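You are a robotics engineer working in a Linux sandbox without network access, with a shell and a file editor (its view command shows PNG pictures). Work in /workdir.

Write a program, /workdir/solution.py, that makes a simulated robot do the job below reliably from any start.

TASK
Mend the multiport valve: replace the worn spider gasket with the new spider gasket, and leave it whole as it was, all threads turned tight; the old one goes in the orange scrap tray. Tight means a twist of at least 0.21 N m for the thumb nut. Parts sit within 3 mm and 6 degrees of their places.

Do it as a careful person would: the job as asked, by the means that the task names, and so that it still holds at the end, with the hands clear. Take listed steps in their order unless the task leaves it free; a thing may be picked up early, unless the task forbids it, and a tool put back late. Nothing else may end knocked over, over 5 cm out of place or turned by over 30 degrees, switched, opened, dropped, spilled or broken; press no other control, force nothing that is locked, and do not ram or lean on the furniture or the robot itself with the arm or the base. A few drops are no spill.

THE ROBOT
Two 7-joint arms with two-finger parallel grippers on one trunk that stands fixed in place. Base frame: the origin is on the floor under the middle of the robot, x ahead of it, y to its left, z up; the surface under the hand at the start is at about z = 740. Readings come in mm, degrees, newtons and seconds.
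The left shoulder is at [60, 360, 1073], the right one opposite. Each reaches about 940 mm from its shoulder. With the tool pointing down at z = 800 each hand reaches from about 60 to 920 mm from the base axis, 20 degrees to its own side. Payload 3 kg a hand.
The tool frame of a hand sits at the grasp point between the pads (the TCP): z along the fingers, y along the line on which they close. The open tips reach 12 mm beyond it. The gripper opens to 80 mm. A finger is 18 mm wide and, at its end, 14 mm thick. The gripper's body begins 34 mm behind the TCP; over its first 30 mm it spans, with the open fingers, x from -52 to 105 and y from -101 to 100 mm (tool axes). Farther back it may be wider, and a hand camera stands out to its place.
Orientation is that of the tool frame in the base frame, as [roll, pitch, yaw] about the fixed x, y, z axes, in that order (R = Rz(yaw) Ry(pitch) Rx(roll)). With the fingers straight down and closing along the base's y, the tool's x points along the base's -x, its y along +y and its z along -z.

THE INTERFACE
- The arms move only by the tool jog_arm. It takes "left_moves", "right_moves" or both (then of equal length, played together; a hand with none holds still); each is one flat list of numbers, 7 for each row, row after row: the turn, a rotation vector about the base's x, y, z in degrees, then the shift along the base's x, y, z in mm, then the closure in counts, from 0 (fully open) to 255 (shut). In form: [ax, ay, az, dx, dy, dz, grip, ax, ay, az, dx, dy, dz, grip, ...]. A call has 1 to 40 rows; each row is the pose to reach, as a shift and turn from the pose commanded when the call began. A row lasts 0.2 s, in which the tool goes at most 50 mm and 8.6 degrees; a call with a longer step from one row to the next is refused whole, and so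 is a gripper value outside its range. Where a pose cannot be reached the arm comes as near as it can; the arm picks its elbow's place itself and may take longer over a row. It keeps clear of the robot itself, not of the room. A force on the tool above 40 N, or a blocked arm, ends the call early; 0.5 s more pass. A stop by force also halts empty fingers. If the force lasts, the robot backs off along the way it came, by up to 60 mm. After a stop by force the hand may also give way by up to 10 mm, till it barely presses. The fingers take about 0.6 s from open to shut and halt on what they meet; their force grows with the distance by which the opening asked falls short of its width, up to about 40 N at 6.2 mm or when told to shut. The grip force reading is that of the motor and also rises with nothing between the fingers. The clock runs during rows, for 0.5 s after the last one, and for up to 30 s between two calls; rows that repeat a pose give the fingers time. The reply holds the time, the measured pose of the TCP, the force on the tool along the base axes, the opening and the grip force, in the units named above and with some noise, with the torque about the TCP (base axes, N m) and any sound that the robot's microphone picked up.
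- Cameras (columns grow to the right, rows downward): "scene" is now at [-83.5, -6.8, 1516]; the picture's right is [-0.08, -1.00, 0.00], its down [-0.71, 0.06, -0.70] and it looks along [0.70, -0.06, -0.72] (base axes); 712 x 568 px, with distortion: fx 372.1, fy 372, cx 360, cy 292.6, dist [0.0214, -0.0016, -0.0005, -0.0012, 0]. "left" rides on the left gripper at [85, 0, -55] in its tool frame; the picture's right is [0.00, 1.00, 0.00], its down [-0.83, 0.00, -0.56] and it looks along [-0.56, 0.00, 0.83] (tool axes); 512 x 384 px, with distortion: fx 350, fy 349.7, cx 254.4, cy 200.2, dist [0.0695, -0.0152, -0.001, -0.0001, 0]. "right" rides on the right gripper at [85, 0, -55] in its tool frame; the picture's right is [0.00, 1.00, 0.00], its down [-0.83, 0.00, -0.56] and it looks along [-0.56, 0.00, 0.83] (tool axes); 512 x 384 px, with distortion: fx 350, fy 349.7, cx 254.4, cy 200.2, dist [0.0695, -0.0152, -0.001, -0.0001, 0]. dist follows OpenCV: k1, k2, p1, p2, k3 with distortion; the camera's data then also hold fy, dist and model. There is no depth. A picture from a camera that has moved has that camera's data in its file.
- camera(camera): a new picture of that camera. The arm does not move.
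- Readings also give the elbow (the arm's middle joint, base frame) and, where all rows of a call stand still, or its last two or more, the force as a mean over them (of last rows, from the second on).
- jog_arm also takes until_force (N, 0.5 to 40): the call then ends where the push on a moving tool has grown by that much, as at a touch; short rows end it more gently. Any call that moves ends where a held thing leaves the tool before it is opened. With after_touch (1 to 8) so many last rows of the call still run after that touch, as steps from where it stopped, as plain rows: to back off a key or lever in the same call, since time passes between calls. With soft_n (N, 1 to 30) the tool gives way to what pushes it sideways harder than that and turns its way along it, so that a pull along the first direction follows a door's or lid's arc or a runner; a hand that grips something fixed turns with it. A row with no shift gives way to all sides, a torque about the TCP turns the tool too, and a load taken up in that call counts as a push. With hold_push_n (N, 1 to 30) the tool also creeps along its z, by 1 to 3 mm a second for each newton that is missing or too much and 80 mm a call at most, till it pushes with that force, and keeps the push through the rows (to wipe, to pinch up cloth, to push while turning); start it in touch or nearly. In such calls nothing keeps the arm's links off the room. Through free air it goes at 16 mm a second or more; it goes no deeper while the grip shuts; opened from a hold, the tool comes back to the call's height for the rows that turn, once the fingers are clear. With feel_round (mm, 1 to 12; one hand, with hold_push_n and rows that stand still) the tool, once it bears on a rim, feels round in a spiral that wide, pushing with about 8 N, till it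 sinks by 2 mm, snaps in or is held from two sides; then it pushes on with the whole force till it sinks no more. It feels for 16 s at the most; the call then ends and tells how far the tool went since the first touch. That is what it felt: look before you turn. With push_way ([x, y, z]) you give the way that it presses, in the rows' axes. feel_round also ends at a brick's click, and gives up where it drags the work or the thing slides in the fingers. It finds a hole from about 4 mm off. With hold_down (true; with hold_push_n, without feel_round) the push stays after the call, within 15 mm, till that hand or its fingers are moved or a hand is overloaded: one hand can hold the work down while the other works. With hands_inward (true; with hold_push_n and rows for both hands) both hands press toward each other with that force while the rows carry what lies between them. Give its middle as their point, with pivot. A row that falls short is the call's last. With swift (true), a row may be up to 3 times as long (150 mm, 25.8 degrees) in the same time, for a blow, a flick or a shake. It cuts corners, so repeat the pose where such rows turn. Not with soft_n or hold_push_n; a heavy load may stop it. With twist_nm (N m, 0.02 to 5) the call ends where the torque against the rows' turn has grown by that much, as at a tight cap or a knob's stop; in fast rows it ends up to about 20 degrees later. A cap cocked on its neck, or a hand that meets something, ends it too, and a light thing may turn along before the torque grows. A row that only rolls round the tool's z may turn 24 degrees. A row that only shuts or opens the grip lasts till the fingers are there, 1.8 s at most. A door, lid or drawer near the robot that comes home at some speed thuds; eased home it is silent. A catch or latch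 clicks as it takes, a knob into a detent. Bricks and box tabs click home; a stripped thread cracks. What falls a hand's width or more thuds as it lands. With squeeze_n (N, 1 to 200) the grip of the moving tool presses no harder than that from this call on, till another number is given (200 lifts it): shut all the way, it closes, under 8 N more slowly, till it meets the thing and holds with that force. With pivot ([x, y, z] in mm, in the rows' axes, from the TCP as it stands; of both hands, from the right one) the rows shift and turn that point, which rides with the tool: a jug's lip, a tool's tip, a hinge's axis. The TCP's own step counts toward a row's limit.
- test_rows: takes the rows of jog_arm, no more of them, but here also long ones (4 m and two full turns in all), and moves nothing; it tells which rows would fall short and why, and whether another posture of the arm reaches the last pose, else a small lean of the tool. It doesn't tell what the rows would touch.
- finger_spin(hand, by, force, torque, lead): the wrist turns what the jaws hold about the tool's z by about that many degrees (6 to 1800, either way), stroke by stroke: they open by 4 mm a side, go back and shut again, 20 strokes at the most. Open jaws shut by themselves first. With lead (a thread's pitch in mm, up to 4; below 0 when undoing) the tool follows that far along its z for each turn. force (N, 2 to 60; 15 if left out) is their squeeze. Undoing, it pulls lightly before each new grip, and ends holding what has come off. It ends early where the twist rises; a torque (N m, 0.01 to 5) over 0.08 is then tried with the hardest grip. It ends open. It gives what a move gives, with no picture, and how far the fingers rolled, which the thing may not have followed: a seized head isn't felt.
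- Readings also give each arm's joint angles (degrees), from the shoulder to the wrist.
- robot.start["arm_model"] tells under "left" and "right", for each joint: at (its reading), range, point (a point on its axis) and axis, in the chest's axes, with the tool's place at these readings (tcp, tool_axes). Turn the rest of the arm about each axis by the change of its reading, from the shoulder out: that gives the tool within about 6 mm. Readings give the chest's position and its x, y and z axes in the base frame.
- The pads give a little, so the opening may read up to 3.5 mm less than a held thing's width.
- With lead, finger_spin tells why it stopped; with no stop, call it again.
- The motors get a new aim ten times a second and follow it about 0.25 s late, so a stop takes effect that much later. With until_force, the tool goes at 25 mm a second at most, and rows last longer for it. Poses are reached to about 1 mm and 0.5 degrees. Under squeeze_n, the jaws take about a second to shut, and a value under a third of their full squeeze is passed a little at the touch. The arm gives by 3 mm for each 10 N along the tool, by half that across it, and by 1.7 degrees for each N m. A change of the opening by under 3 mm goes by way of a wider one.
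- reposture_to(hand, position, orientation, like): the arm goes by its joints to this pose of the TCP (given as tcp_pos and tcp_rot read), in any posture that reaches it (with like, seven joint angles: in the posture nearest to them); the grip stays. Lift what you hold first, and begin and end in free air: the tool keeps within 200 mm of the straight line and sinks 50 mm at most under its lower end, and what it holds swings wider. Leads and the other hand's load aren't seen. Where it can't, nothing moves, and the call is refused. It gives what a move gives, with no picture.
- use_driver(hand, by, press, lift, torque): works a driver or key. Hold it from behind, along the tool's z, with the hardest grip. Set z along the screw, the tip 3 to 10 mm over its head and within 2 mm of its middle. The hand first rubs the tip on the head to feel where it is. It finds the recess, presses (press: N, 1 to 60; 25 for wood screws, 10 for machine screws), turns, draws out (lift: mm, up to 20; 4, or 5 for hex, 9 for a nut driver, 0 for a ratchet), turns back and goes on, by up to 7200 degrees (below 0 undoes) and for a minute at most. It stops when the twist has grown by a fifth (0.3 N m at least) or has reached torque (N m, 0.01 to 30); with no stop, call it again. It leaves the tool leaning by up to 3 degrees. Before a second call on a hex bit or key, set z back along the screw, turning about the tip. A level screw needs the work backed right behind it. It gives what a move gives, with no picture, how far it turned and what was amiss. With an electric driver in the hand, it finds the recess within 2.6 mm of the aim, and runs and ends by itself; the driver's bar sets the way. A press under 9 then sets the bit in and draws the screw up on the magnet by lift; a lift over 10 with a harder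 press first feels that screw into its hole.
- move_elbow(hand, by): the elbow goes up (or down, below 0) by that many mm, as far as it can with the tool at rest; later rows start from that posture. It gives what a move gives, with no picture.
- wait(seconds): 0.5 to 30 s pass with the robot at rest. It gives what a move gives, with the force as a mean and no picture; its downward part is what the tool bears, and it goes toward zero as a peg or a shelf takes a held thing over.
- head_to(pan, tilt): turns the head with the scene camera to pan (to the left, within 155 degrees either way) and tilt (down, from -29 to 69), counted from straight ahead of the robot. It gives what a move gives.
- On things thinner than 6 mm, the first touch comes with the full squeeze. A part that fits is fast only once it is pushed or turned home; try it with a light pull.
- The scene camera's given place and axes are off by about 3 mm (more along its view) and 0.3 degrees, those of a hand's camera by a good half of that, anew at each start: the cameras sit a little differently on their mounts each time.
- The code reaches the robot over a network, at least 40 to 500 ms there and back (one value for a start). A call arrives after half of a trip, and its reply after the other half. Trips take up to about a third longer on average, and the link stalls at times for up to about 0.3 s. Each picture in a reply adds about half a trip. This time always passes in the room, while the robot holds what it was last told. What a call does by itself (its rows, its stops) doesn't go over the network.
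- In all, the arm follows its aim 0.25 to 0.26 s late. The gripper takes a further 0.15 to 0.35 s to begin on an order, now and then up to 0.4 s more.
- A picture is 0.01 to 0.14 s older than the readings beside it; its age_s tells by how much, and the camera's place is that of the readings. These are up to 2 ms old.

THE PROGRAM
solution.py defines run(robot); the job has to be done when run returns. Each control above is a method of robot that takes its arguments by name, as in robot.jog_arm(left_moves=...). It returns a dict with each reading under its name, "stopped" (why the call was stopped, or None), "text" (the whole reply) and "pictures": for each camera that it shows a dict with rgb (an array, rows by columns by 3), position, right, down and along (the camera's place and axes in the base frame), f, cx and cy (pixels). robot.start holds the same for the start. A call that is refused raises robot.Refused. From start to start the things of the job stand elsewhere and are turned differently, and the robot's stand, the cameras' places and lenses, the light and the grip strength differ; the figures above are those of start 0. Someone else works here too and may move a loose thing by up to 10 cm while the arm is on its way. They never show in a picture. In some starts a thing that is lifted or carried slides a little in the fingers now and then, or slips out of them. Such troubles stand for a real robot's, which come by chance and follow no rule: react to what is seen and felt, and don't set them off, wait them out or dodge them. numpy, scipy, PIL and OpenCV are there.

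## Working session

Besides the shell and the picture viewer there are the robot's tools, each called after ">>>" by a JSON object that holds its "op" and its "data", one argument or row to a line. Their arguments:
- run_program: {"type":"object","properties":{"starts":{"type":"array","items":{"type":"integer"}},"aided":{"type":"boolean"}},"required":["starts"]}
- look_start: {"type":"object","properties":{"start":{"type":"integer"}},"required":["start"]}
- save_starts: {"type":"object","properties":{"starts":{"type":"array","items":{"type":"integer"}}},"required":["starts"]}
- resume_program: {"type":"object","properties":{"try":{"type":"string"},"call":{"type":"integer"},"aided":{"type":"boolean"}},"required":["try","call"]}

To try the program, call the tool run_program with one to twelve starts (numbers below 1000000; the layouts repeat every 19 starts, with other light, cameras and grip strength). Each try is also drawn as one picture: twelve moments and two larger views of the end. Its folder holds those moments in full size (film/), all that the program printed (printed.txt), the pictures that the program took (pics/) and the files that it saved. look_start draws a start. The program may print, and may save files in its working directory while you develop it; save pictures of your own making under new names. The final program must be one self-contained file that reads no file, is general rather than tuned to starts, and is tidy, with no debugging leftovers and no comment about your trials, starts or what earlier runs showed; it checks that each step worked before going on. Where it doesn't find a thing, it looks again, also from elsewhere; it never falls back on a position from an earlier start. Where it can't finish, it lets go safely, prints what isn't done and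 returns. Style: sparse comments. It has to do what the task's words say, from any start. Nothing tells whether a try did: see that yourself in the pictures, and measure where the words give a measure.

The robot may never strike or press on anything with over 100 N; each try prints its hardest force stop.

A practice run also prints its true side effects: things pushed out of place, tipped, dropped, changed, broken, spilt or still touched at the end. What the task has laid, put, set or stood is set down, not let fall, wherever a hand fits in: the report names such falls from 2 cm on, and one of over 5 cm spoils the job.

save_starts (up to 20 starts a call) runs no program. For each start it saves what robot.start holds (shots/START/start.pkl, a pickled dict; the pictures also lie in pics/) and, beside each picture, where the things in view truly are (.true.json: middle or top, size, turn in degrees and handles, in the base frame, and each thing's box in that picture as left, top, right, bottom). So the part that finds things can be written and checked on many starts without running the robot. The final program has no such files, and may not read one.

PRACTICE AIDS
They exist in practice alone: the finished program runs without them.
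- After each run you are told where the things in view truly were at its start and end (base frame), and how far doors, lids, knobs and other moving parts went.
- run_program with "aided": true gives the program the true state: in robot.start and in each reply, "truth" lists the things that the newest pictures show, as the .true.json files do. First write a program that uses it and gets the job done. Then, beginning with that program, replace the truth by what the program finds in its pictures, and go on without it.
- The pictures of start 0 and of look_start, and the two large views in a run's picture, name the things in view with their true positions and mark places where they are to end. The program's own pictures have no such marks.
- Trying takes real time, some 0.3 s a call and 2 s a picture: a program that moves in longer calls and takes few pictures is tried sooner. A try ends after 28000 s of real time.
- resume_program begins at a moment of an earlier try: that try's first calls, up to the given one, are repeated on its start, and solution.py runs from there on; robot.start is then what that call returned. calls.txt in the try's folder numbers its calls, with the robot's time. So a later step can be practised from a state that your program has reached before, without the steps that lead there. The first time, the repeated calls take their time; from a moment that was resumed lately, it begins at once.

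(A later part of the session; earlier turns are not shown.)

```bash
cd /workdir; grep -n -v '^#\|^     >>' runs/021_start17/log.txt | cut -c1-230 | head -190
```

```text
15:-- calibrate left [680.19  39.93 738.33] yaw -0.2 tilt 0.0 q 0.89 mount [0.7349620764170152, 0.21224844448175575, 0.6051098996883962, -0.10136735428947645, -0.20756670438098546, 0.050632284647281686]
20:-- calibrate left [680.19  39.93 740.29] yaw -0.2 tilt 0.0 q 0.89 mount [0.7308307499456108, 1.2967601132423952, -1.0129644031833287, -0.10600262531090161, -0.20670990316033255, 0.052121083751695496]
28:-- calibrate right [680.18  39.93 740.29] yaw -0.2 tilt 0.0 q 0.78 mount [-0.22299651523105815, 0.38545590004547803, 1.5937778467918793, -0.013512647773934166, -0.32133799772436783, 0.24075494076688794]
31:-- spot new gasket [ 752.32 -396.42  761.17] yaw 39.2 tilt 0.1 q [0.98 0.19 0.19 0.22]
32:-- locate new gasket [ 752.32 -396.42  761.17] yaw 39.2 tilt 0.1  | est-true [-0.67  0.58  1.67] dyaw 0.2 true [753.0, -397.0, 763.0] yaw -33.0 tilt 0
33:== CHECKPOINT 0 call 26
34:== take_off handle
40:-- reach_for handle [680.19  39.93 877.79] yaw -0.2 tilt 3.0 q [0.19 0.22]  | est-true [-0.39  0.05  0.89] dyaw -0.2 true [644.0, 40.0, 887.0] yaw 0.0 tilt 3
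41:-- vacancy handle [750.19 259.93 740.29] yaw -0.2 tilt 0.0
42:== take handle
45:== set_down
48:-- regard handle slide [-0.03  0.29  0.51] [-0.   -0.31 -0.38] q [1.   1.   1.   1.   1.   0.94 1.   1.  ]  | est-true [-0.56 -0.27  0.7 ] dyaw 0.1 true [714.0, 260.0, 800.0] yaw 0.0 tilt 0
55:== CHECKPOINT 1 call 40
56:== take_off thumb nut 1
60:-- reach_for thumb nut 1 [772.19  39.62 843.29] yaw -0.2 tilt 0.0 q [1. 1.]  | est-true [ 0.19 -0.38  7.29] dyaw -0.2 true [772.0, 40.0, 853.0] yaw 0.0 tilt 0
61:-- vacancy thumb nut 1 [600.19 209.93 740.29] yaw -30.2 tilt 0.0
62:== take thumb nut 1
64:== unscrew thumb nut 1
76:== set_down
79:-- regard thumb nut 1 slide [-0.63  0.08 -2.16] [ 0.02 -0.8   0.  ] q [0.97 0.97 0.97 0.97 0.97 0.99 0.97 0.97]  | est-true [-0.21 -0.36  1.06] dyaw 12.1 true [599.0, 211.0, 808.0] yaw 198.0 tilt 0
86:== CHECKPOINT 2 call 62
87:== take_off thumb nut 2
91:-- reach_for thumb nut 2 [627.67 115.47 843.29] yaw -60.2 tilt 0.0 q [0.97 0.97]  | est-true [0.67 0.47 7.29] dyaw -0.2 true [627.0, 115.0, 853.0] yaw 0.0 tilt 0
92:-- vacancy thumb nut 2 [ 590.19 -130.07  740.29] yaw 29.8 tilt 0.0
93:== take thumb nut 2
95:== unscrew thumb nut 2
107:== set_down
110:-- regard thumb nut 2 slide [-1.36  0.24 -0.26] [-0.03 -0.47 -0.  ] q [0.97 0.96 0.97 0.97 0.96 0.96 0.97 0.97]  | est-true [-0.07 -0.29  0.46] dyaw 11.7 true [591.0, -127.0, 809.0] yaw -42.0 tilt 0
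118:== CHECKPOINT 3 call 85
119:== take_off thumb nut 3
124:-- reach_for thumb nut 3 [627.17 -35.25 843.3 ] yaw -120.2 tilt 0.0 q [0.97 0.97]  | est-true [0.17 0.75 7.3 ] dyaw -0.2 true [627.0, -36.0, 853.0] yaw 0.0 tilt 0
125:-- vacancy thumb nut 3 [ 590.19 -210.07  740.29] yaw -60.2 tilt 0.0
126:== take thumb nut 3
128:== unscrew thumb nut 3
140:== set_down
143:-- regard thumb nut 3 slide [ 0.6   0.09 -0.95] [ 0.02 -0.36  0.  ] q [0.97 0.97 0.97 0.97 0.97 0.97 0.97 0.97]  | est-true [ 0.2  -0.09  0.74] dyaw 14.1 true [590.0, -211.0, 807.0] yaw -74.0 tilt 0
150:== CHECKPOINT 4 call 108
151:== take_off cover
156:-- reach_for cover [680.19  39.93 828.29] yaw -0.2 tilt 0.0 q [0.97 0.97]  | est-true [-0.81 -0.12  0.79] dyaw -0.2 true [697.0, 40.0, 851.0] yaw 0.0 tilt 0
157:-- vacancy cover [740.19 669.93 740.29] yaw -0.2 tilt 0.0
158:== take cover
161:== set_down
164:-- regard cover slide [ 0.27  0.13 -0.17] [ 0.18 -0.33 -0.16] q [0.89 0.89 0.89 0.89 0.89 0.31 0.89 0.89]  | est-true [-0.43  0.17  0.81] dyaw -0.3 true [756.0, 670.0, 814.0] yaw 0.0 tilt 0
170:== CHECKPOINT 5 call 120
171:== take_off rotor
175:-- reach_for rotor [680.19  39.93 807.29] yaw -0.2 tilt 0.0 q [0.89 0.89] 
176:-- vacancy rotor [600.19 609.93 740.29] yaw -0.2 tilt 0.0
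177:== take rotor
180:== set_down
183:-- regard rotor slide [ 0.77  0.17 -0.27] [ 0.06  0.11 -0.19] q [0.91 0.91 0.91 0.91 0.91 0.91 0.91 0.91]  | est-true [0.8  0.85 0.87] dyaw 0.3 true [600.0, 608.0, 831.0] yaw 0.0 tilt 0
191:== CHECKPOINT 6 call 133
192:== scrap worn gasket
195:-- spot scrap tray [698.59 439.59 740.96] yaw -0.4 tilt 0.3 q [0.75 0.52 0.12 0.39]
196:-- locate scrap tray [698.59 439.59 740.96] yaw -0.4 tilt 0.3  | est-true [-1.34 -0.41  1.46] dyaw -0.4 true [700.0, 440.0, 752.0] yaw 0.0 tilt 0
201:-- reach_for worn gasket [680.19  39.93 800.29] yaw 143.8 tilt 0.0 q [0.12 0.39] 
202:== take worn gasket
205:== set_down
208:-- regard worn gasket slide [0.9  0.03 0.61] [-0.07 -0.62 -0.08] q [0.5  0.48 0.25 0.49 0.26 0.21 0.51 0.5 ]  | est-true [-0.07 -0.6   1.2 ] dyaw -0.2 true [699.0, 440.0, 798.0] yaw 72.0 tilt 0
218:-- spot scrap tray [698.64 439.59 741.02] yaw -0.3 tilt 0.3 q [0.74 0.51 0.45 0.14]
219:-- locate scrap tray [698.64 439.59 741.02] yaw -0.3 tilt 0.3  | est-true [-1.31 -0.42  1.52] dyaw -0.3 true [700.0, 440.0, 752.0] yaw 0.0 tilt 0
222:-- spot worn gasket [698.52 438.71 744.9 ] yaw -0.3 tilt 0.1 q [0.82 0.22 0.25 0.22]
223:-- locate worn gasket [698.52 438.71 744.9 ] yaw -0.3 tilt 0.1  | est-true [-0.48 -0.29  1.4 ] dyaw -0.3 true [699.0, 439.0, 747.0] yaw 72.0 tilt 0
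224:== CHECKPOINT 7 call 153
225:== put_on new gasket
229:-- spot new gasket [ 752.5  -396.09  761.23] yaw 39.2 tilt 0.2 q [0.98 0.19 0.2  0.22]
230:-- locate new gasket [ 752.5  -396.09  761.23] yaw 39.2 tilt 0.2  | est-true [-0.49  0.91  1.73] dyaw 0.2 true [753.0, -397.0, 763.0] yaw -33.0 tilt 0
235:-- reach_for new gasket [ 752.53 -396.18  761.31] yaw -176.8 tilt 0.3 q [0.93 0.96]  | est-true [-0.45  0.82  1.81] dyaw 0.2 true [753.0, -397.0, 763.0] yaw -33.0 tilt 0
236:== take new gasket
239:== seat new gasket
242:-- regard new gasket slide [-1.08  0.08  1.05] [-0.02 -1.57 -0.28] q [0.7  0.72 0.72 0.18 0.72 0.21 0.65 0.71]  | est-true [-0.57  0.2   2.71] dyaw -0.0 true [681.0, 41.0, 855.0] yaw 0.0 tilt 1
251:-- sink new gasket True off [ 0.87 -0.33  0.72]
255:-- lies_at new gasket True [0.52 0.78 0.87] yaw 0.9 tilt 0.2 q 0.49  | est-true [-0.28  1.71  0.67] dyaw 0.7 true [681.0, 39.0, 804.0] yaw 0.0 tilt 0
256:-- lies_at new gasket True [0.52 0.78 0.87] yaw 0.9 tilt 0.2 q 0.49  | est-true [-0.28  1.71  0.67] dyaw 0.7 true [681.0, 39.0, 804.0] yaw 0.0 tilt 0
257:== CHECKPOINT 8 call 172
258:== put_on rotor
262:-- spot rotor [599.59 609.42 739.95] yaw 0.2 tilt 0.2 q [0.95 0.09 0.1  0.17]
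263:-- locate rotor [599.59 609.42 739.95] yaw 0.2 tilt 0.2  | est-true [ 0.46  0.4  -0.05] dyaw 0.2 true [599.0, 609.0, 782.0] yaw 0.0 tilt 0
269:-- reach_for rotor [599.5  609.53 740.05] yaw -0.2 tilt 0.1 q [0.94 0.94]  | est-true [0.41 0.57 0.05] dyaw -0.2 true [599.0, 609.0, 782.0] yaw 0.0 tilt 0
270:== take rotor
273:== seat rotor
276:-- regard rotor slide [ 1.06  0.44 -0.44] [-0.23 -0.25 -0.11] q [0.89 0.89 0.9  0.89 0.89 0.89 0.9  0.89]  | est-true [0.51 0.13 1.04] dyaw -0.2 true [680.0, 39.0, 895.0] yaw 0.0 tilt 0
281:-- sink rotor True off [0.06 1.43 0.25]
285:-- lies_at rotor True [-0.16  0.62 -1.51] yaw -0.9 tilt 0.3 q 0.86  | est-true [-0.04 -0.65 -1.22] dyaw -1.0 true [680.0, 41.0, 849.0] yaw 0.0 tilt 0
286:-- lies_at rotor True [-0.16  0.62 -1.51] yaw -0.9 tilt 0.3 q 0.86  | est-true [-0.04 -0.65 -1.22] dyaw -1.0 true [680.0, 41.0, 849.0] yaw 0.0 tilt 0
287:== CHECKPOINT 9 call 190
288:== put_on cover
291:-- spot cover [741.39 670.21 740.01] yaw -0.0 tilt 0.1 q [0.83 0.08 0.15 0.07]
292:-- locate cover [741.39 670.21 740.01] yaw -0.0 tilt 0.1  | est-true [0.39 0.17 0.51] dyaw -0.0 true [757.0, 670.0, 763.0] yaw 0.0 tilt 0
297:-- reach_for cover [741.07 670.04 740.43] yaw -0.1 tilt 0.1 q [0.8  0.82]  | est-true [ 0.1  -0.    0.91] dyaw -0.1 true [757.0, 670.0, 763.0] yaw 0.0 tilt 0
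298:== take cover
301:== seat cover
304:-- regard cover slide [-0.35  0.12  0.73] [ 0.04 -0.48 -0.11] q [0.93 0.42 0.93 0.93 0.93 0.51 0.93 0.93]  | est-true [-0.94 -0.45  0.36] dyaw -0.1 true [696.0, 39.0, 924.0] yaw 0.0 tilt 1
309:-- sink cover True off [ 0.75 -0.21  0.07]
313:-- lies_at cover True [ 1.42 -0.13 -0.03] yaw 0.2 tilt 0.1 q 0.61  | est-true [-0.42 -0.22  0.79] dyaw 0.0 true [698.0, 40.0, 851.0] yaw 0.0 tilt 0
314:-- lies_at cover True [ 1.42 -0.13 -0.03] yaw 0.2 tilt 0.1 q 0.61  | est-true [-0.42 -0.22  0.79] dyaw 0.0 true [698.0, 40.0, 851.0] yaw 0.0 tilt 0
315:== CHECKPOINT 10 call 206
316:== put_on thumb nut 1
319:-- spot thumb nut 1 [600.47 209.68 740.32] yaw -0.0 tilt 0.0 q [0.99 0.27 0.2  0.14]
320:-- locate thumb nut 1 [600.47 209.68 740.32] yaw -0.0 tilt 0.0  | est-true [-0.53 -0.32  0.32] dyaw 12.0 true [601.0, 210.0, 757.0] yaw 198.0 tilt 0
326:-- reach_for thumb nut 1 [600.4  209.74 740.36] yaw -30.0 tilt 0.0 q [0.94 0.96]  | est-true [-0.6  -0.26  0.36] dyaw 12.0 true [601.0, 210.0, 757.0] yaw 198.0 tilt 0
327:== take thumb nut 1
330:== seat thumb nut 1
333:-- regard thumb nut 1 slide [-1.14  0.19  0.53] [-0.03 -0.43 -0.  ] q [0.91 0.94 0.91 0.91 0.91 0.88 0.92 0.91]  | est-true [-0.11 -0.11  0.77] dyaw 12.8 true [773.0, 40.0, 889.0] yaw 227.0 tilt 0
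338:-- sink thumb nut 1 True off [-0.35  0.26  0.87]
340:== screw thumb nut 1
370:-- twist False 2228.8785454210083
385:-- twist False 2271.558138039036
400:-- twist False 2311.3377306570637
415:-- twist False 2353.1169742095954
430:-- twist False 2398.296566827623
445:-- twist False 2442.7763339786643
460:-- twist False 2489.355926596692
475:-- twist False 2538.9355192147195
490:-- twist False 2582.4151118327472
505:-- twist False 2624.6950535178657
520:-- twist False 2667.7746461358934
535:-- twist False 2709.854238753921
550:-- twist False 2751.233831371949
565:-- twist False 2793.0134239899767
580:-- twist False 2835.3930166080045
595:-- twist False 2879.572609226032
610:-- twist False 2920.0523763770734
625:-- twist False 2961.531968995101
640:-- twist False 3002.6115616131287
655:-- twist False 3045.0911542311565
670:-- twist False 3085.3707468491843
685:-- twist False 3126.550339467212
700:-- twist False 3167.5299320852396
715:-- twist False 3208.7093501702534
730:-- twist False 3250.588942788281
745:-- twist False 3290.868535406309
760:-- twist False 3332.748128024337
775:-- twist False 3373.7277206423646
790:-- twist False 3413.807313260392
805:-- twist False 3454.28690587842
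820:-- twist False 3496.2664984964476
835:-- twist False 3537.3460911144753
836:!! MISHAP in screw the thumb nut 1 does not get tight
837:PRINT Trouble: the thumb nut 1 does not get tight.
838:== free_hand
841:== rescue thumb nut 1
842:== find thumb nut 1
845:-- sightings [773.  40. 855.] t4 q0.99; [773.  40. 853.] t5 q0.99; [773.  40. 859.] t2 q0.99; [773.  40. 851.] t7 q0.97; [773.  40. 846.] t10 q0.90;
848:   pair [772.26  39.84 852.97] tilt 2 q 0.99
849:   pair [772.26  39.84 852.96] tilt 2 q 0.99
850:   pair [772.26  39.83 852.95] tilt 2 q 0.98
851:   pair [772.27  39.82 852.94] tilt 2 q 0.97
852:   pair [772.27  39.87 852.97] tilt 2 q 0.98
853:   pair [772.3   39.77 852.85] tilt 1 q 0.97
854:-- found thumb nut 1 [772.62  39.45 835.98] yaw -15.2 tilt 1.8 axis [-0.02  0.02  1.  ]  | est-true [ 0.26 -0.16 -0.03] dyaw 2.8 true [772.0, 40.0, 853.0] yaw 162.0 tilt 0
855:-- lies_at thumb nut 1 True [ 0.43 -0.18 -7.32] yaw -15.0 tilt 1.8 q 0.97  | est-true [ 0.26 -0.16 -0.03] dyaw 2.8 true [772.0, 40.0, 853.0] yaw 162.0 tilt 0
856:== put_on thumb nut 1
861:-- reach_for thumb nut 1 [772.19  39.62 843.29] yaw -0.2 tilt 0.0 q [0.99 0.97]  | est-true [ 0.19 -0.38  7.29] dyaw -12.2 true [772.0, 40.0, 853.0] yaw 162.0 tilt 0
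862:== take thumb nut 1
864:== unscrew thumb nut 1
867:!! MISHAP in unscrew the hand has met something at the thumb nut 1
868:PRINT Trouble: the hand has met something at the thumb nut 1.
869:== free_hand
872:== rescue thumb nut 1
873:== find thumb nut 1
876:-- sightings [773.  40. 855.] t1 q1.00; [773.  39. 846.] t11 q0.97; [773.  39. 858.] t2 q0.96; [772.  39. 848.] t8 q0.94; [773.  41. 862.] t4 q0.90;
879:   pair [772.23  39.92 853.14] tilt 2 q 0.96
880:   pair [772.26  39.91 853.11] tilt 2 q 0.96
881:   pair [772.23  39.92 853.14] tilt 2 q 0.96
882:   pair [772.24  39.91 853.13] tilt 2 q 0.96
883:   pair [772.21  39.93 853.17] tilt 2 q 0.95
884:   pair [775.29  46.67 856.19] tilt 45 q 0.51
885:-- found thumb nut 1 [772.6   39.58 836.15] yaw -15.2 tilt 1.7 axis [-0.02  0.02  1.  ]  | est-true [ 0.23 -0.08  0.14] dyaw 1.8 true [772.0, 40.0, 853.0] yaw 163.0 tilt 0
886:-- lies_at thumb nut 1 True [ 0.41 -0.04 -7.15] yaw -15.0 tilt 1.7 q 0.58  | est-true [ 0.23 -0.08  0.14] dyaw 1.8 true [772.0, 40.0, 853.0] yaw 163.0 tilt 0
887:== put_on thumb nut 1
891:-- reach_for thumb nut 1 [772.19  39.62 843.29] yaw -0.2 tilt 0.0 q [0.97 0.58]  | est-true [ 0.19 -0.38  7.29] dyaw -13.2 true [772.0, 40.0, 853.0] yaw 163.0 tilt 0
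892:== take thumb nut 1
894:== unscrew thumb nut 1
897:!! MISHAP in unscrew the hand has met something at the thumb nut 1
898:PRINT Trouble: the hand has met something at the thumb nut 1.
899:== free_hand
902:== rescue thumb nut 1
903:== find thumb nut 1
906:-- sightings [773.  39. 850.] t8 q0.99; [773.  40. 851.] t9 q0.96; [773.  40. 851.] t5 q0.96; [772.  39. 859.] t2 q0.91; [773.  39. 859.] t1 q0.81;
909:   pair [771.95  39.75 852.99] tilt 1 q 0.96
910:   pair [771.99  39.75 852.96] tilt 1 q 0.96
911:   pair [771.97  39.75 852.97] tilt 1 q 0.96
912:   pair [771.92  39.75 853.02] tilt 1 q 0.96
913:   pair [771.95  39.77 853.01] tilt 1 q 0.95
914:   pair [771.97  39.82 853.01] tilt 1 q 0.95
915:-- found thumb nut 1 [772.08  39.34 836.  ] yaw -15.2 tilt 1.4 axis [-0.01  0.02  1.  ]  | est-true [-0.05 -0.25 -0.01] dyaw 0.8 true [772.0, 40.0, 853.0] yaw 164.0 tilt 0
916:-- lies_at thumb nut 1 True [-0.1  -0.29 -7.3 ] yaw -15.0 tilt 1.4 q 0.95  | est-true [-0.05 -0.25 -0.01] dyaw 0.8 true [772.0, 40.0, 853.0] yaw 164.0 tilt 0
917:== put_on thumb nut 1
922:-- reach_for thumb nut 1 [772.19  39.62 843.29] yaw -0.2 tilt 0.0 q [0.95 0.95]  | est-true [ 0.19 -0.38  7.29] dyaw -14.2 true [772.0, 40.0, 853.0] yaw 164.0 tilt 0
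923:== take thumb nut 1
```

```bash
cd /workdir && sed -n '336,402p;860,870p' runs/021_start17/log.txt | cut -c1-260; grep -n 'Mz' runs/018_start0/log.txt | grep -i 'twist' | head -5
```

```text
#220 581.3 jog left_mo=8,until_f=5 p[770.7 39.7 868.7] r[180.0 -0.5 179.8] F[0.2 0.6 0.5] Mz0.02 w28.5 g42.7 j7 30.2
     >> stopped in row 7 (left hand): the force on the tool changed by as much as was asked; the commanded pose now lies on the row's line, as far along as the tool got
-- sink thumb nut 1 True off [-0.35  0.26  0.87]
#221 583.0 jog left_mo=2 p[770.7 39.7 868.7] r[180.0 -0.5 179.8] F[0.5 0.1 0.0] Mz0.01 w41.4 g0.1 j7 30.2
== screw thumb nut 1
#222 583.8 jog left_mo=1 p[772.6 38.6 867.6] r[-180.0 -0.1 179.8] F[0.0 -0.4 0.7] Mz0.01 w41.4 g0.2 j7 30.3
#223 586.6 jog left_mo=7 p[772.2 39.5 867.9] r[179.9 -0.2 -101.0] F[-4.1 1.9 1.8] Mz0.04 w28.8 g43.0 j7 104.6
#224 589.7 jog left_mo=13,twist_n=0.36 p[772.1 39.5 866.9] r[180.0 -0.1 -39.2] F[-7.2 6.3 2.3] Mz-0.06 w28.8 g43.1 j7 -179.6
#225 594.7 jog left_mo=16 p[771.9 39.2 868.1] r[-179.9 -0.2 -101.1] F[-3.5 1.0 1.0] Mz0.01 w28.8 g43.4 j7 104.9
#226 597.9 jog left_mo=13,twist_n=0.36 p[772.6 39.5 867.1] r[-179.9 -0.2 -39.1] F[-3.7 0.9 1.9] Mz0.03 w28.8 g43.0 j7 -179.8
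#227 602.8 jog left_mo=16 p[772.1 38.8 867.8] r[179.9 -0.1 -101.1] F[-5.1 0.8 0.6] Mz0.0 w28.8 g43.2 j7 104.6
#228 606.0 jog left_mo=13,twist_n=0.36 p[772.7 39.1 866.6] r[-180.0 -0.2 -39.2] F[0.0 -0.3 0.8] Mz-0.02 w28.8 g42.8 j7 -179.6
#229 611.0 jog left_mo=16 p[772.0 38.7 867.3] r[180.0 -0.1 -100.9] F[-4.8 1.1 0.3] Mz-0.01 w28.6 g43.2 j7 105.1
#230 614.1 jog left_mo=13,twist_n=0.36 p[772.7 39.0 866.2] r[-179.9 -0.2 -39.2] F[-0.7 1.5 0.5] Mz0.03 w28.6 g42.6 j7 -179.3
#231 619.1 jog left_mo=16 p[772.3 39.6 868.4] r[179.9 -0.1 -101.1] F[-3.5 0.7 0.2] Mz-0.03 w28.7 g42.7 j7 105.2
#232 622.3 jog left_mo=13,twist_n=0.36 p[772.0 39.5 867.2] r[180.0 -0.2 -39.3] F[-2.9 1.5 2.7] Mz-0.01 w28.7 g43.2 j7 -179.9
#233 627.3 jog left_mo=16 p[771.8 38.8 867.9] r[-180.0 -0.3 -101.1] F[-3.9 1.4 1.5] Mz-0.03 w28.4 g42.9 j7 104.5
#234 630.4 jog left_mo=13,twist_n=0.36 p[772.7 39.0 866.8] r[-180.0 -0.2 -39.0] F[0.4 -0.1 0.3] Mz0.02 w28.3 g42.6 j7 -179.5
#235 635.4 jog left_mo=16 p[771.9 39.5 867.1] r[180.0 -0.2 -101.1] F[-4.2 1.5 1.4] Mz0.02 w28.1 g43.0 j7 104.7
#236 641.0 jog left_mo=25,twist_n=0.36 p[772.2 39.5 866.0] r[-179.7 -0.2 -39.1] F[-0.9 2.8 0.4] Mz-0.04 w28.1 g43.2 j7 -179.4
#237 646.0 jog left_mo=16 p[771.8 38.8 868.1] r[-179.8 -0.3 -101.2] F[-4.8 1.3 1.5] Mz0.01 w28.1 g43.2 j7 104.6
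#238 648.5 jog left_mo=25,twist_n=0.36 p[771.5 39.7 867.8] r[-179.8 -0.3 155.9] F[2.2 -2.4 0.2] Mz-0.36 w28.1 g43.3 j7 7.6
     >> stopped in row 10 (left hand): the torque grew by the amount asked; the commanded pose is now the measured one
#239 651.1 jog left_mo=5 p[771.7 40.0 867.1] r[180.0 0.0 130.3] F[-1.9 1.8 1.0] Mz0.09 w28.3 g43.1 j7 -16.6
#240 652.5 jog left_mo=4 p[771.7 40.0 867.1] r[179.9 0.1 126.6] F[-2.4 -2.7 0.7] Mz0.04 w28.4 g43.3 j7 -20.1
#241 653.8 jog left_mo=4 p[771.7 40.1 867.1] r[179.8 0.2 122.8] F[-0.3 1.3 0.1] Mz0.38 w28.4 g42.8 j7 -23.7
#242 655.2 jog left_mo=4 p[771.7 40.1 867.1] r[179.8 0.3 118.9] F[-3.5 2.1 1.8] Mz0.24 w28.4 g43.1 j7 -27.5
#243 656.6 jog left_mo=4 p[771.7 40.1 867.0] r[179.8 0.3 114.9] F[2.1 0.4 0.1] Mz0.65 w28.3 g43.3 j7 -31.3
#244 658.0 jog left_mo=4 p[771.8 40.2 867.0] r[179.9 0.3 111.3] F[-3.5 3.0 2.4] Mz0.24 w28.3 g43.5 j7 -34.8
#245 659.3 jog left_mo=4 p[771.8 40.2 867.1] r[180.0 0.3 107.2] F[-2.9 0.8 -0.2] Mz0.27 w28.4 g43.4 j7 -38.8
#246 660.7 jog left_mo=4 p[771.8 40.7 867.1] r[180.0 0.1 102.9] F[3.0 -1.4 0.1] Mz0.64 w28.8 g43.1 j7 -42.9
#247 662.0 jog left_mo=4 p[771.8 40.9 867.3] r[-180.0 0.1 98.8] F[2.0 -2.9 1.1] Mz0.33 w28.8 g42.9 j7 -46.9
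#248 663.4 jog left_mo=4 p[771.9 40.8 867.3] r[-180.0 0.2 94.7] F[1.5 -0.9 -0.3] Mz0.44 w28.8 g43.3 j7 -50.9
#249 664.8 jog left_mo=4 p[772.0 40.3 867.3] r[-180.0 0.3 90.6] F[-2.9 1.0 2.5] Mz-0.03 w28.6 g43.3 j7 -54.8
-- twist False 2228.8785454210083
#250 668.9 jog left_mo=11 p[772.2 40.6 867.6] r[179.8 0.0 -100.9] F[-7.4 3.5 3.4] Mz0.0 w28.2 g42.4 j7 104.9
#251 669.8 jog left_mo=25,twist_n=0.36 p[772.3 39.9 867.6] r[179.9 0.0 -103.9] F[0.8 -0.4 0.7] Mz-0.14 w28.5 g42.8 j7 102.1
     >> stopped in row 2 (left hand): the torque grew by the amount asked; the commanded pose is now the measured one
#252 673.3 jog left_mo=9 p[772.1 39.8 866.9] r[-179.8 0.0 131.6] F[-3.2 -2.6 0.3] Mz0.0 w28.9 g43.4 j7 -16.2
#253 674.7 jog left_mo=4 p[772.6 38.9 867.0] r[180.0 -0.1 128.1] F[-3.4 -0.1 1.1] Mz0.15 w28.7 g43.2 j7 -19.5
#254 676.1 jog left_mo=4 p[772.7 38.5 867.1] r[180.0 0.1 124.2] F[1.5 -3.0 0.1] Mz0.47 w28.7 g42.9 j7 -23.3
#255 677.5 jog left_mo=4 p[772.7 38.4 867.2] r[-180.0 0.2 120.0] F[2.0 -3.5 -0.6] Mz0.37 w28.6 g42.3 j7 -27.3
#256 678.9 jog left_mo=4 p[772.5 38.7 867.3] r[180.0 0.1 115.5] F[0.5 -4.4 -1.2] Mz0.02 w28.4 g43.8 j7 -31.5
#257 680.2 jog left_mo=4 p[771.9 39.6 867.2] r[-180.0 0.2 111.8] F[0.6 -3.8 0.0] Mz0.32 w28.2 g42.5 j7 -35.1
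#258 681.6 jog left_mo=4 p[772.0 40.2 867.4] r[180.0 -0.1 108.2] F[-4.7 -1.5 0.2] Mz0.22 w28.2 g43.3 j7 -38.5
#259 683.0 jog left_mo=4 p[771.9 40.5 867.4] r[180.0 0.0 104.5] F[1.6 -2.4 0.0] Mz0.8 w28.8 g42.9 j7 -42.0
#260 684.3 jog left_mo=4 p[772.1 39.9 867.5] r[-180.0 0.0 100.2] F[-5.1 -0.9 3.0] Mz0.19 w28.7 g43.4 j7 -46.2
#261 685.7 jog left_mo=4 p[772.1 39.7 867.5] r[-180.0 0.1 96.3] F[0.2 -2.8 1.3] Mz0.28 w28.8 g43.3 j7 -49.9
#262 687.1 jog left_mo=4 p[772.1 40.1 867.4] r[180.0 0.1 92.0] F[1.9 -1.8 0.1] Mz0.34 w28.8 g42.9 j7 -54.0
-- twist False 2271.558138039036
#263 691.0 jog left_mo=11 p[772.2 40.2 867.3] r[-179.9 -0.1 -99.4] F[-5.2 2.2 2.1] Mz-0.12 w28.4 g43.1 j7 105.5
#264 691.9 jog left_mo=25,twist_n=0.36 p[772.1 39.7 867.4] r[-180.0 -0.1 -101.0] F[3.7 -4.8 0.2] Mz-0.03 w28.3 g43.1 j7 104.0
     >> stopped in row 2 (left hand): the torque grew by the amount asked; the commanded pose is now the measured one
#265 695.3 jog left_mo=9 p[771.9 40.1 867.5] r[-179.8 0.1 130.1] F[-4.6 -0.9 0.6] Mz-0.37 w28.7 g43.1 j7 -18.3
#266 696.6 jog left_mo=4 p[772.4 39.4 867.5] r[180.0 0.1 126.7] F[-3.7 -2.7 0.4] Mz0.3 w28.9 g43.1 j7 -21.5
#267 698.0 jog left_mo=4 p[772.2 39.6 867.5] r[-179.9 0.1 122.6] F[-2.8 -0.3 0.2] Mz0.37 w29.0 g43.4 j7 -25.4
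#268 699.4 jog left_mo=4 p[772.4 39.3 867.5] r[-179.9 0.1 118.6] F[-2.4 -2.5 0.5] Mz0.23 w28.6 g43.0 j7 -29.3
#269 700.8 jog left_mo=4 p[772.3 39.0 867.5] r[180.0 0.3 114.3] F[-2.0 -3.0 1.7] Mz-0.24 w28.0 g42.9 j7 -33.3
#270 702.1 jog left_mo=4 p[771.9 39.8 867.8] r[180.0 0.1 110.1] F[-0.7 -0.3 0.5] Mz-0.07 w28.3 g42.6 j7 -37.3
#271 703.5 jog left_mo=4 p[771.8 40.3 867.7] r[180.0 0.3 106.8] F[-0.6 -4.3 -0.3] Mz0.38 w28.3 g43.8 j7 -40.5
#272 704.9 jog left_mo=4 p[771.8 40.6 867.5] r[180.0 -0.1 102.9] F[-2.2 0.1 -0.5] Mz0.46 w28.6 g42.9 j7 -44.2
#273 706.2 jog left_mo=4 p[771.8 40.7 867.6] r[180.0 0.0 98.6] F[-3.5 2.6 3.7] Mz0.16 w28.7 g42.6 j7 -48.2
#274 707.6 jog left_mo=4 p[771.9 40.8 867.7] r[-180.0 0.0 94.7] F[0.0 2.0 0.7] Mz0.25 w28.6 g43.3 j7 -52.0
#275 709.0 jog left_mo=4 p[772.0 40.7 867.6] r[-180.0 0.1 90.3] F[0.7 -0.2 2.6] Mz0.34 w28.6 g43.1 j7 -56.2
-- twist False 2311.3377306570637
#276 712.8 jog left_mo=11 p[772.0 40.3 867.0] r[-179.9 -0.2 -100.9] F[-4.1 0.9 1.8] Mz-0.12 w28.4 g42.9 j7 103.2
#277 713.6 jog left_mo=25,twist_n=0.36 p[772.6 42.1 867.3] r[-179.9 -0.2 -103.0] F[3.8 -0.3 0.3] Mz-0.01 w28.4 g43.2 j7 101.1
#662 1383.0 jog left_mo=9,until_f=5 p[771.3 40.3 867.2] r[179.9 -0.1 179.8] F[0.0 0.3 0.3] Mz-0.01 w41.2 g0.0 j7 24.6
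-- reach_for thumb nut 1 [772.19  39.62 843.29] yaw -0.2 tilt 0.0 q [0.99 0.97]  | est-true [ 0.19 -0.38  7.29] dyaw -12.2 true [772.0, 40.0, 853.0] yaw 162.0 tilt 0
== take thumb nut 1
#663 1384.4 jog left_mo=2 p[771.3 39.8 867.3] r[180.0 -0.1 179.2] F[-1.1 -0.2 1.6] Mz0.32 w28.3 g43.6 j7 24.1
== unscrew thumb nut 1
#664 1390.4 jog left_mo=26 p[771.2 41.8 867.3] r[-179.8 0.3 112.9] F[1.7 -1.0 -0.2] Mz0.24 w28.4 g42.8 j7 -39.0
     >> stopped in row 22 (left hand): the force on the tool passed its limit at 40 N (the readings are from after the stop); the commanded pose is now the measured one
!! MISHAP in unscrew the hand has met something at the thumb nut 1
PRINT Trouble: the hand has met something at the thumb nut 1.
== free_hand
#665 1391.7 jog left_mo=2 p[771.2 41.8 867.2] r[-179.8 0.3 113.0] F[0.0 0.0 0.3] Mz-0.06 w42.1 g0.0 j7 -38.9
346:#231 608.6 jog right_m=13,twist_n=0.38 p[772.1 -110.1 865.5] r[179.9 0.0 96.1] F[-4.7 3.0 0.6] Mz0.01 w28.4 g39.4 j7 107.4
348:#233 616.9 jog right_m=13,twist_n=0.38 p[772.1 -110.4 864.5] r[179.9 0.1 95.8] F[-4.8 1.1 1.1] Mz-0.01 w28.3 g39.7 j7 107.8
350:#235 625.8 jog right_m=13,twist_n=0.38 p[772.1 -109.8 865.9] r[179.8 -0.1 95.7] F[1.4 6.3 -0.6] Mz0.02 w28.3 g40.1 j7 108.0
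352:#237 634.7 jog right_m=13,twist_n=0.38 p[772.1 -109.5 866.1] r[-180.0 0.1 95.6] F[-2.1 1.5 0.5] Mz0.03 w28.2 g39.9 j7 108.3
354:#239 643.0 jog right_m=13,twist_n=0.38 p[772.1 -109.8 865.5] r[179.9 0.0 95.7] F[-3.1 1.9 -0.3] Mz0.03 w28.2 g39.7 j7 108.1
```

```bash
cd /workdir && grep -n -A32 'def screw' old/src_v18/e_job.py | head -70; sed -n '354,385p' runs/018_start0/log.txt | cut -c1-220
```

```text
415:    def screw(self, arm, nut):
416-        """Turns a nut down until it twice stands the twist from a fresh grip."""
417-        self.choose_grip(arm, nut)
418-        p, _, lean = arm.aim(nut.pose @ nut.grip)
419-        if abs(lean - arm.lean) > 15:
420-            self.back_off(arm, nut)
421-            self.reach_for(arm, nut)
422-        arm.go(p, lean=lean)
423-        arm.settle(tool_at(p, arm.yaw, lean))
424-        low, high = self.swing(arm)
425-        upright = abs(lean) < 15
426-        turned, stops = 0.0, 0
427-        while stops < 3:
428-            if turned > 1.6 * self.FREE_TURN:
429-                raise Mishap(f'the {nut.name} does not get tight')
430-            arm.play(self.stroke(arm, nut, p, high), **({} if upright else {'swift': True}))
431-            if abs(arm.opening - nut.width) > 2.5:
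432-                raise Mishap(f'the fingers have missed the {nut.name}')
433-            end = max(low, high - 40) if stops else low
434-            pace = 2 if stops else 8 if not upright else 23 if turned < 1500 else 12
435-            down = p - UP * (high - end) / 360 * nut.pitch
436-            stopped = not arm.go(down, end, lean, turn=pace, twist_nm=self.TWIST)
437-            turned += high - arm.yaw
438-            stops = stops + 1 if stopped else 0
439-        arm.go(jaws=nut.jaws)
440-
441-    def recover(self, arm, part):
442-        """Gets the hand clear after a mishap, with the part set down if it is still held."""
443-        if arm.load and arm.opening < 0.5 * part.width:
444-            arm.load = None
445-            part.pose = pose_at((*(arm.tool @ inv(part.grip))[:2, 3], self.table))
446-        if arm.load:
447-            arm.go(arm.p + UP * 30, step=10)
#239 643.0 jog right_m=13,twist_n=0.38 p[772.1 -109.8 865.5] r[179.9 0.0 95.7] F[-3.1 1.9 -0.3] Mz0.03 w28.2 g39.7 j7 108.1
#240 647.8 jog right_m=15 p[772.4 -109.9 866.4] r[179.8 0.0 34.3] F[-2.3 1.2 -0.1] Mz0.01 w28.5 g39.9 j7 -174.1
#241 651.0 jog right_m=13,twist_n=0.38 p[771.9 -110.0 865.5] r[179.8 0.0 95.8] F[-2.8 1.9 0.0] Mz-0.04 w28.5 g40.1 j7 108.0
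#242 655.6 jog right_m=15 p[771.7 -110.2 867.3] r[180.0 -0.2 34.2] F[-2.0 1.6 -1.0] Mz0.03 w28.6 g40.5 j7 -173.9
#243 661.5 jog right_m=25,twist_n=0.38 p[772.2 -110.4 866.2] r[180.0 0.1 95.8] F[-2.5 2.7 0.6] Mz-0.07 w28.5 g40.1 j7 108.4
#244 666.1 jog right_m=15 p[772.3 -109.8 867.3] r[180.0 -0.2 34.3] F[-2.5 2.3 -0.2] Mz0.03 w28.6 g39.9 j7 -174.3
#245 668.5 jog right_m=25,twist_n=0.38 p[772.6 -111.1 867.2] r[180.0 -0.1 -59.1] F[-0.5 -2.0 2.1] Mz-0.16 w28.5 g39.8 j7 -84.3
     >> stopped in row 9 (right hand): the torque grew by the amount asked; the commanded pose is now the measured one
#246 671.8 jog right_m=7 p[772.4 -109.6 866.9] r[179.9 -0.3 34.4] F[0.0 -1.1 0.0] Mz0.15 w28.5 g39.7 j7 -174.1
#247 673.2 jog right_m=21,twist_n=0.38 p[772.3 -109.7 866.8] r[179.9 -0.3 29.7] F[0.9 1.3 1.2] Mz-0.03 w28.5 g39.8 j7 -169.7
     >> stopped in row 4 (right hand): the torque grew by the amount asked; the commanded pose is now the measured one
#248 675.2 jog right_m=3 p[772.1 -109.8 866.9] r[-180.0 -0.4 34.5] F[-0.2 2.4 0.8] Mz0.05 w28.5 g39.9 j7 -174.3
#249 676.6 jog right_m=21,twist_n=0.38 p[772.2 -109.8 866.8] r[-179.8 -0.3 30.8] F[-1.1 1.8 -0.1] Mz-0.34 w28.5 g40.1 j7 -170.9
     >> stopped in row 4 (right hand): the torque grew by the amount asked; the commanded pose is now the measured one
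#250 677.9 jog right_m=1 p[772.2 -109.8 866.9] r[-179.9 -0.3 31.5] F[0.3 0.0 0.9] Mz-0.02 w41.2 g0.0 j7 -171.5
#251 679.3 jog right_m=4 p[770.8 -110.2 899.4] r[-179.9 -0.3 31.4] F[0.3 -0.7 0.3] Mz0.01 w41.2 g0.1 j7 -171.9
== CHECKPOINT 11 call 251
== pick thumb nut 2
#252 686.6 jog right_m=33 p[716.6 -370.4 890.8] r[179.9 0.0 179.7] F[-0.4 -0.3 0.4] Mz0.06 w80.1 g0.1 j7 9.7
#253 686.6 cam camera=right
-- spot thumb nut 2 [ 759.98 -371.2   740.32] yaw -0.0 tilt 0.0 q [0.97 0.34 0.19 0.24]
-- locate thumb nut 2 [ 759.98 -371.2   740.32] yaw -0.0 tilt 0.0  | est-true [-0.02 -0.2   0.32] dyaw -3.0 true [760.0, -371.0, 757.0] yaw 3.0 tilt 0
#254 689.1 jog right_m=7 p[758.0 -371.5 796.2] r[179.9 0.0 -179.4] F[-0.2 0.5 1.2] Mz0.01 w41.2 g0.0 j7 9.9
#255 689.1 cam camera=right
#256 690.4 jog right_m=2 p[761.1 -371.3 797.0] r[179.9 0.0 -179.9] F[-0.4 0.5 0.1] Mz-0.02 w41.2 g0.0 j7 10.2
#257 691.4 jog right_m=2 p[759.9 -371.4 796.2] r[179.9 0.1 -179.9] F[-0.1 -0.1 0.3] Mz0.03 w41.2 g0.1 j7 10.2
#258 693.6 jog right_m=8,until_f=5 p[761.0 -371.3 764.3] r[179.9 0.0 180.0] F[-0.1 0.1 -0.7] Mz-0.05 w41.2 g0.0 j7 11.3
-- reach_for thumb nut 2 [ 760.15 -371.22  740.6 ] yaw -0.0 tilt 0.0  | est-true [ 0.15 -0.22  0.6 ] dyaw -3.0 true [760.0, -371.0, 757.0] yaw 3.0 tilt 0
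#259 694.8 jog right_m=1 p[760.8 -371.1 764.0] r[179.9 0.0 180.0] F[-1.0 -0.6 0.3] Mz0.0 w29.0 g39.7 j7 11.3
#260 696.2 jog right_m=4,until_f=15 p[760.6 -370.6 784.6] r[179.9 0.0 180.0] F[-1.2 -0.1 -0.2] Mz0.02 w29.0 g40.2 j7 11.0
== seat thumb nut 2
#261 701.5 jog right_m=23 p[628.1 -34.4 887.1] r[-179.8 0.1 -150.2] F[0.4 0.3 -0.4] Mz-0.02 w29.0 g40.3 j7 15.6
```

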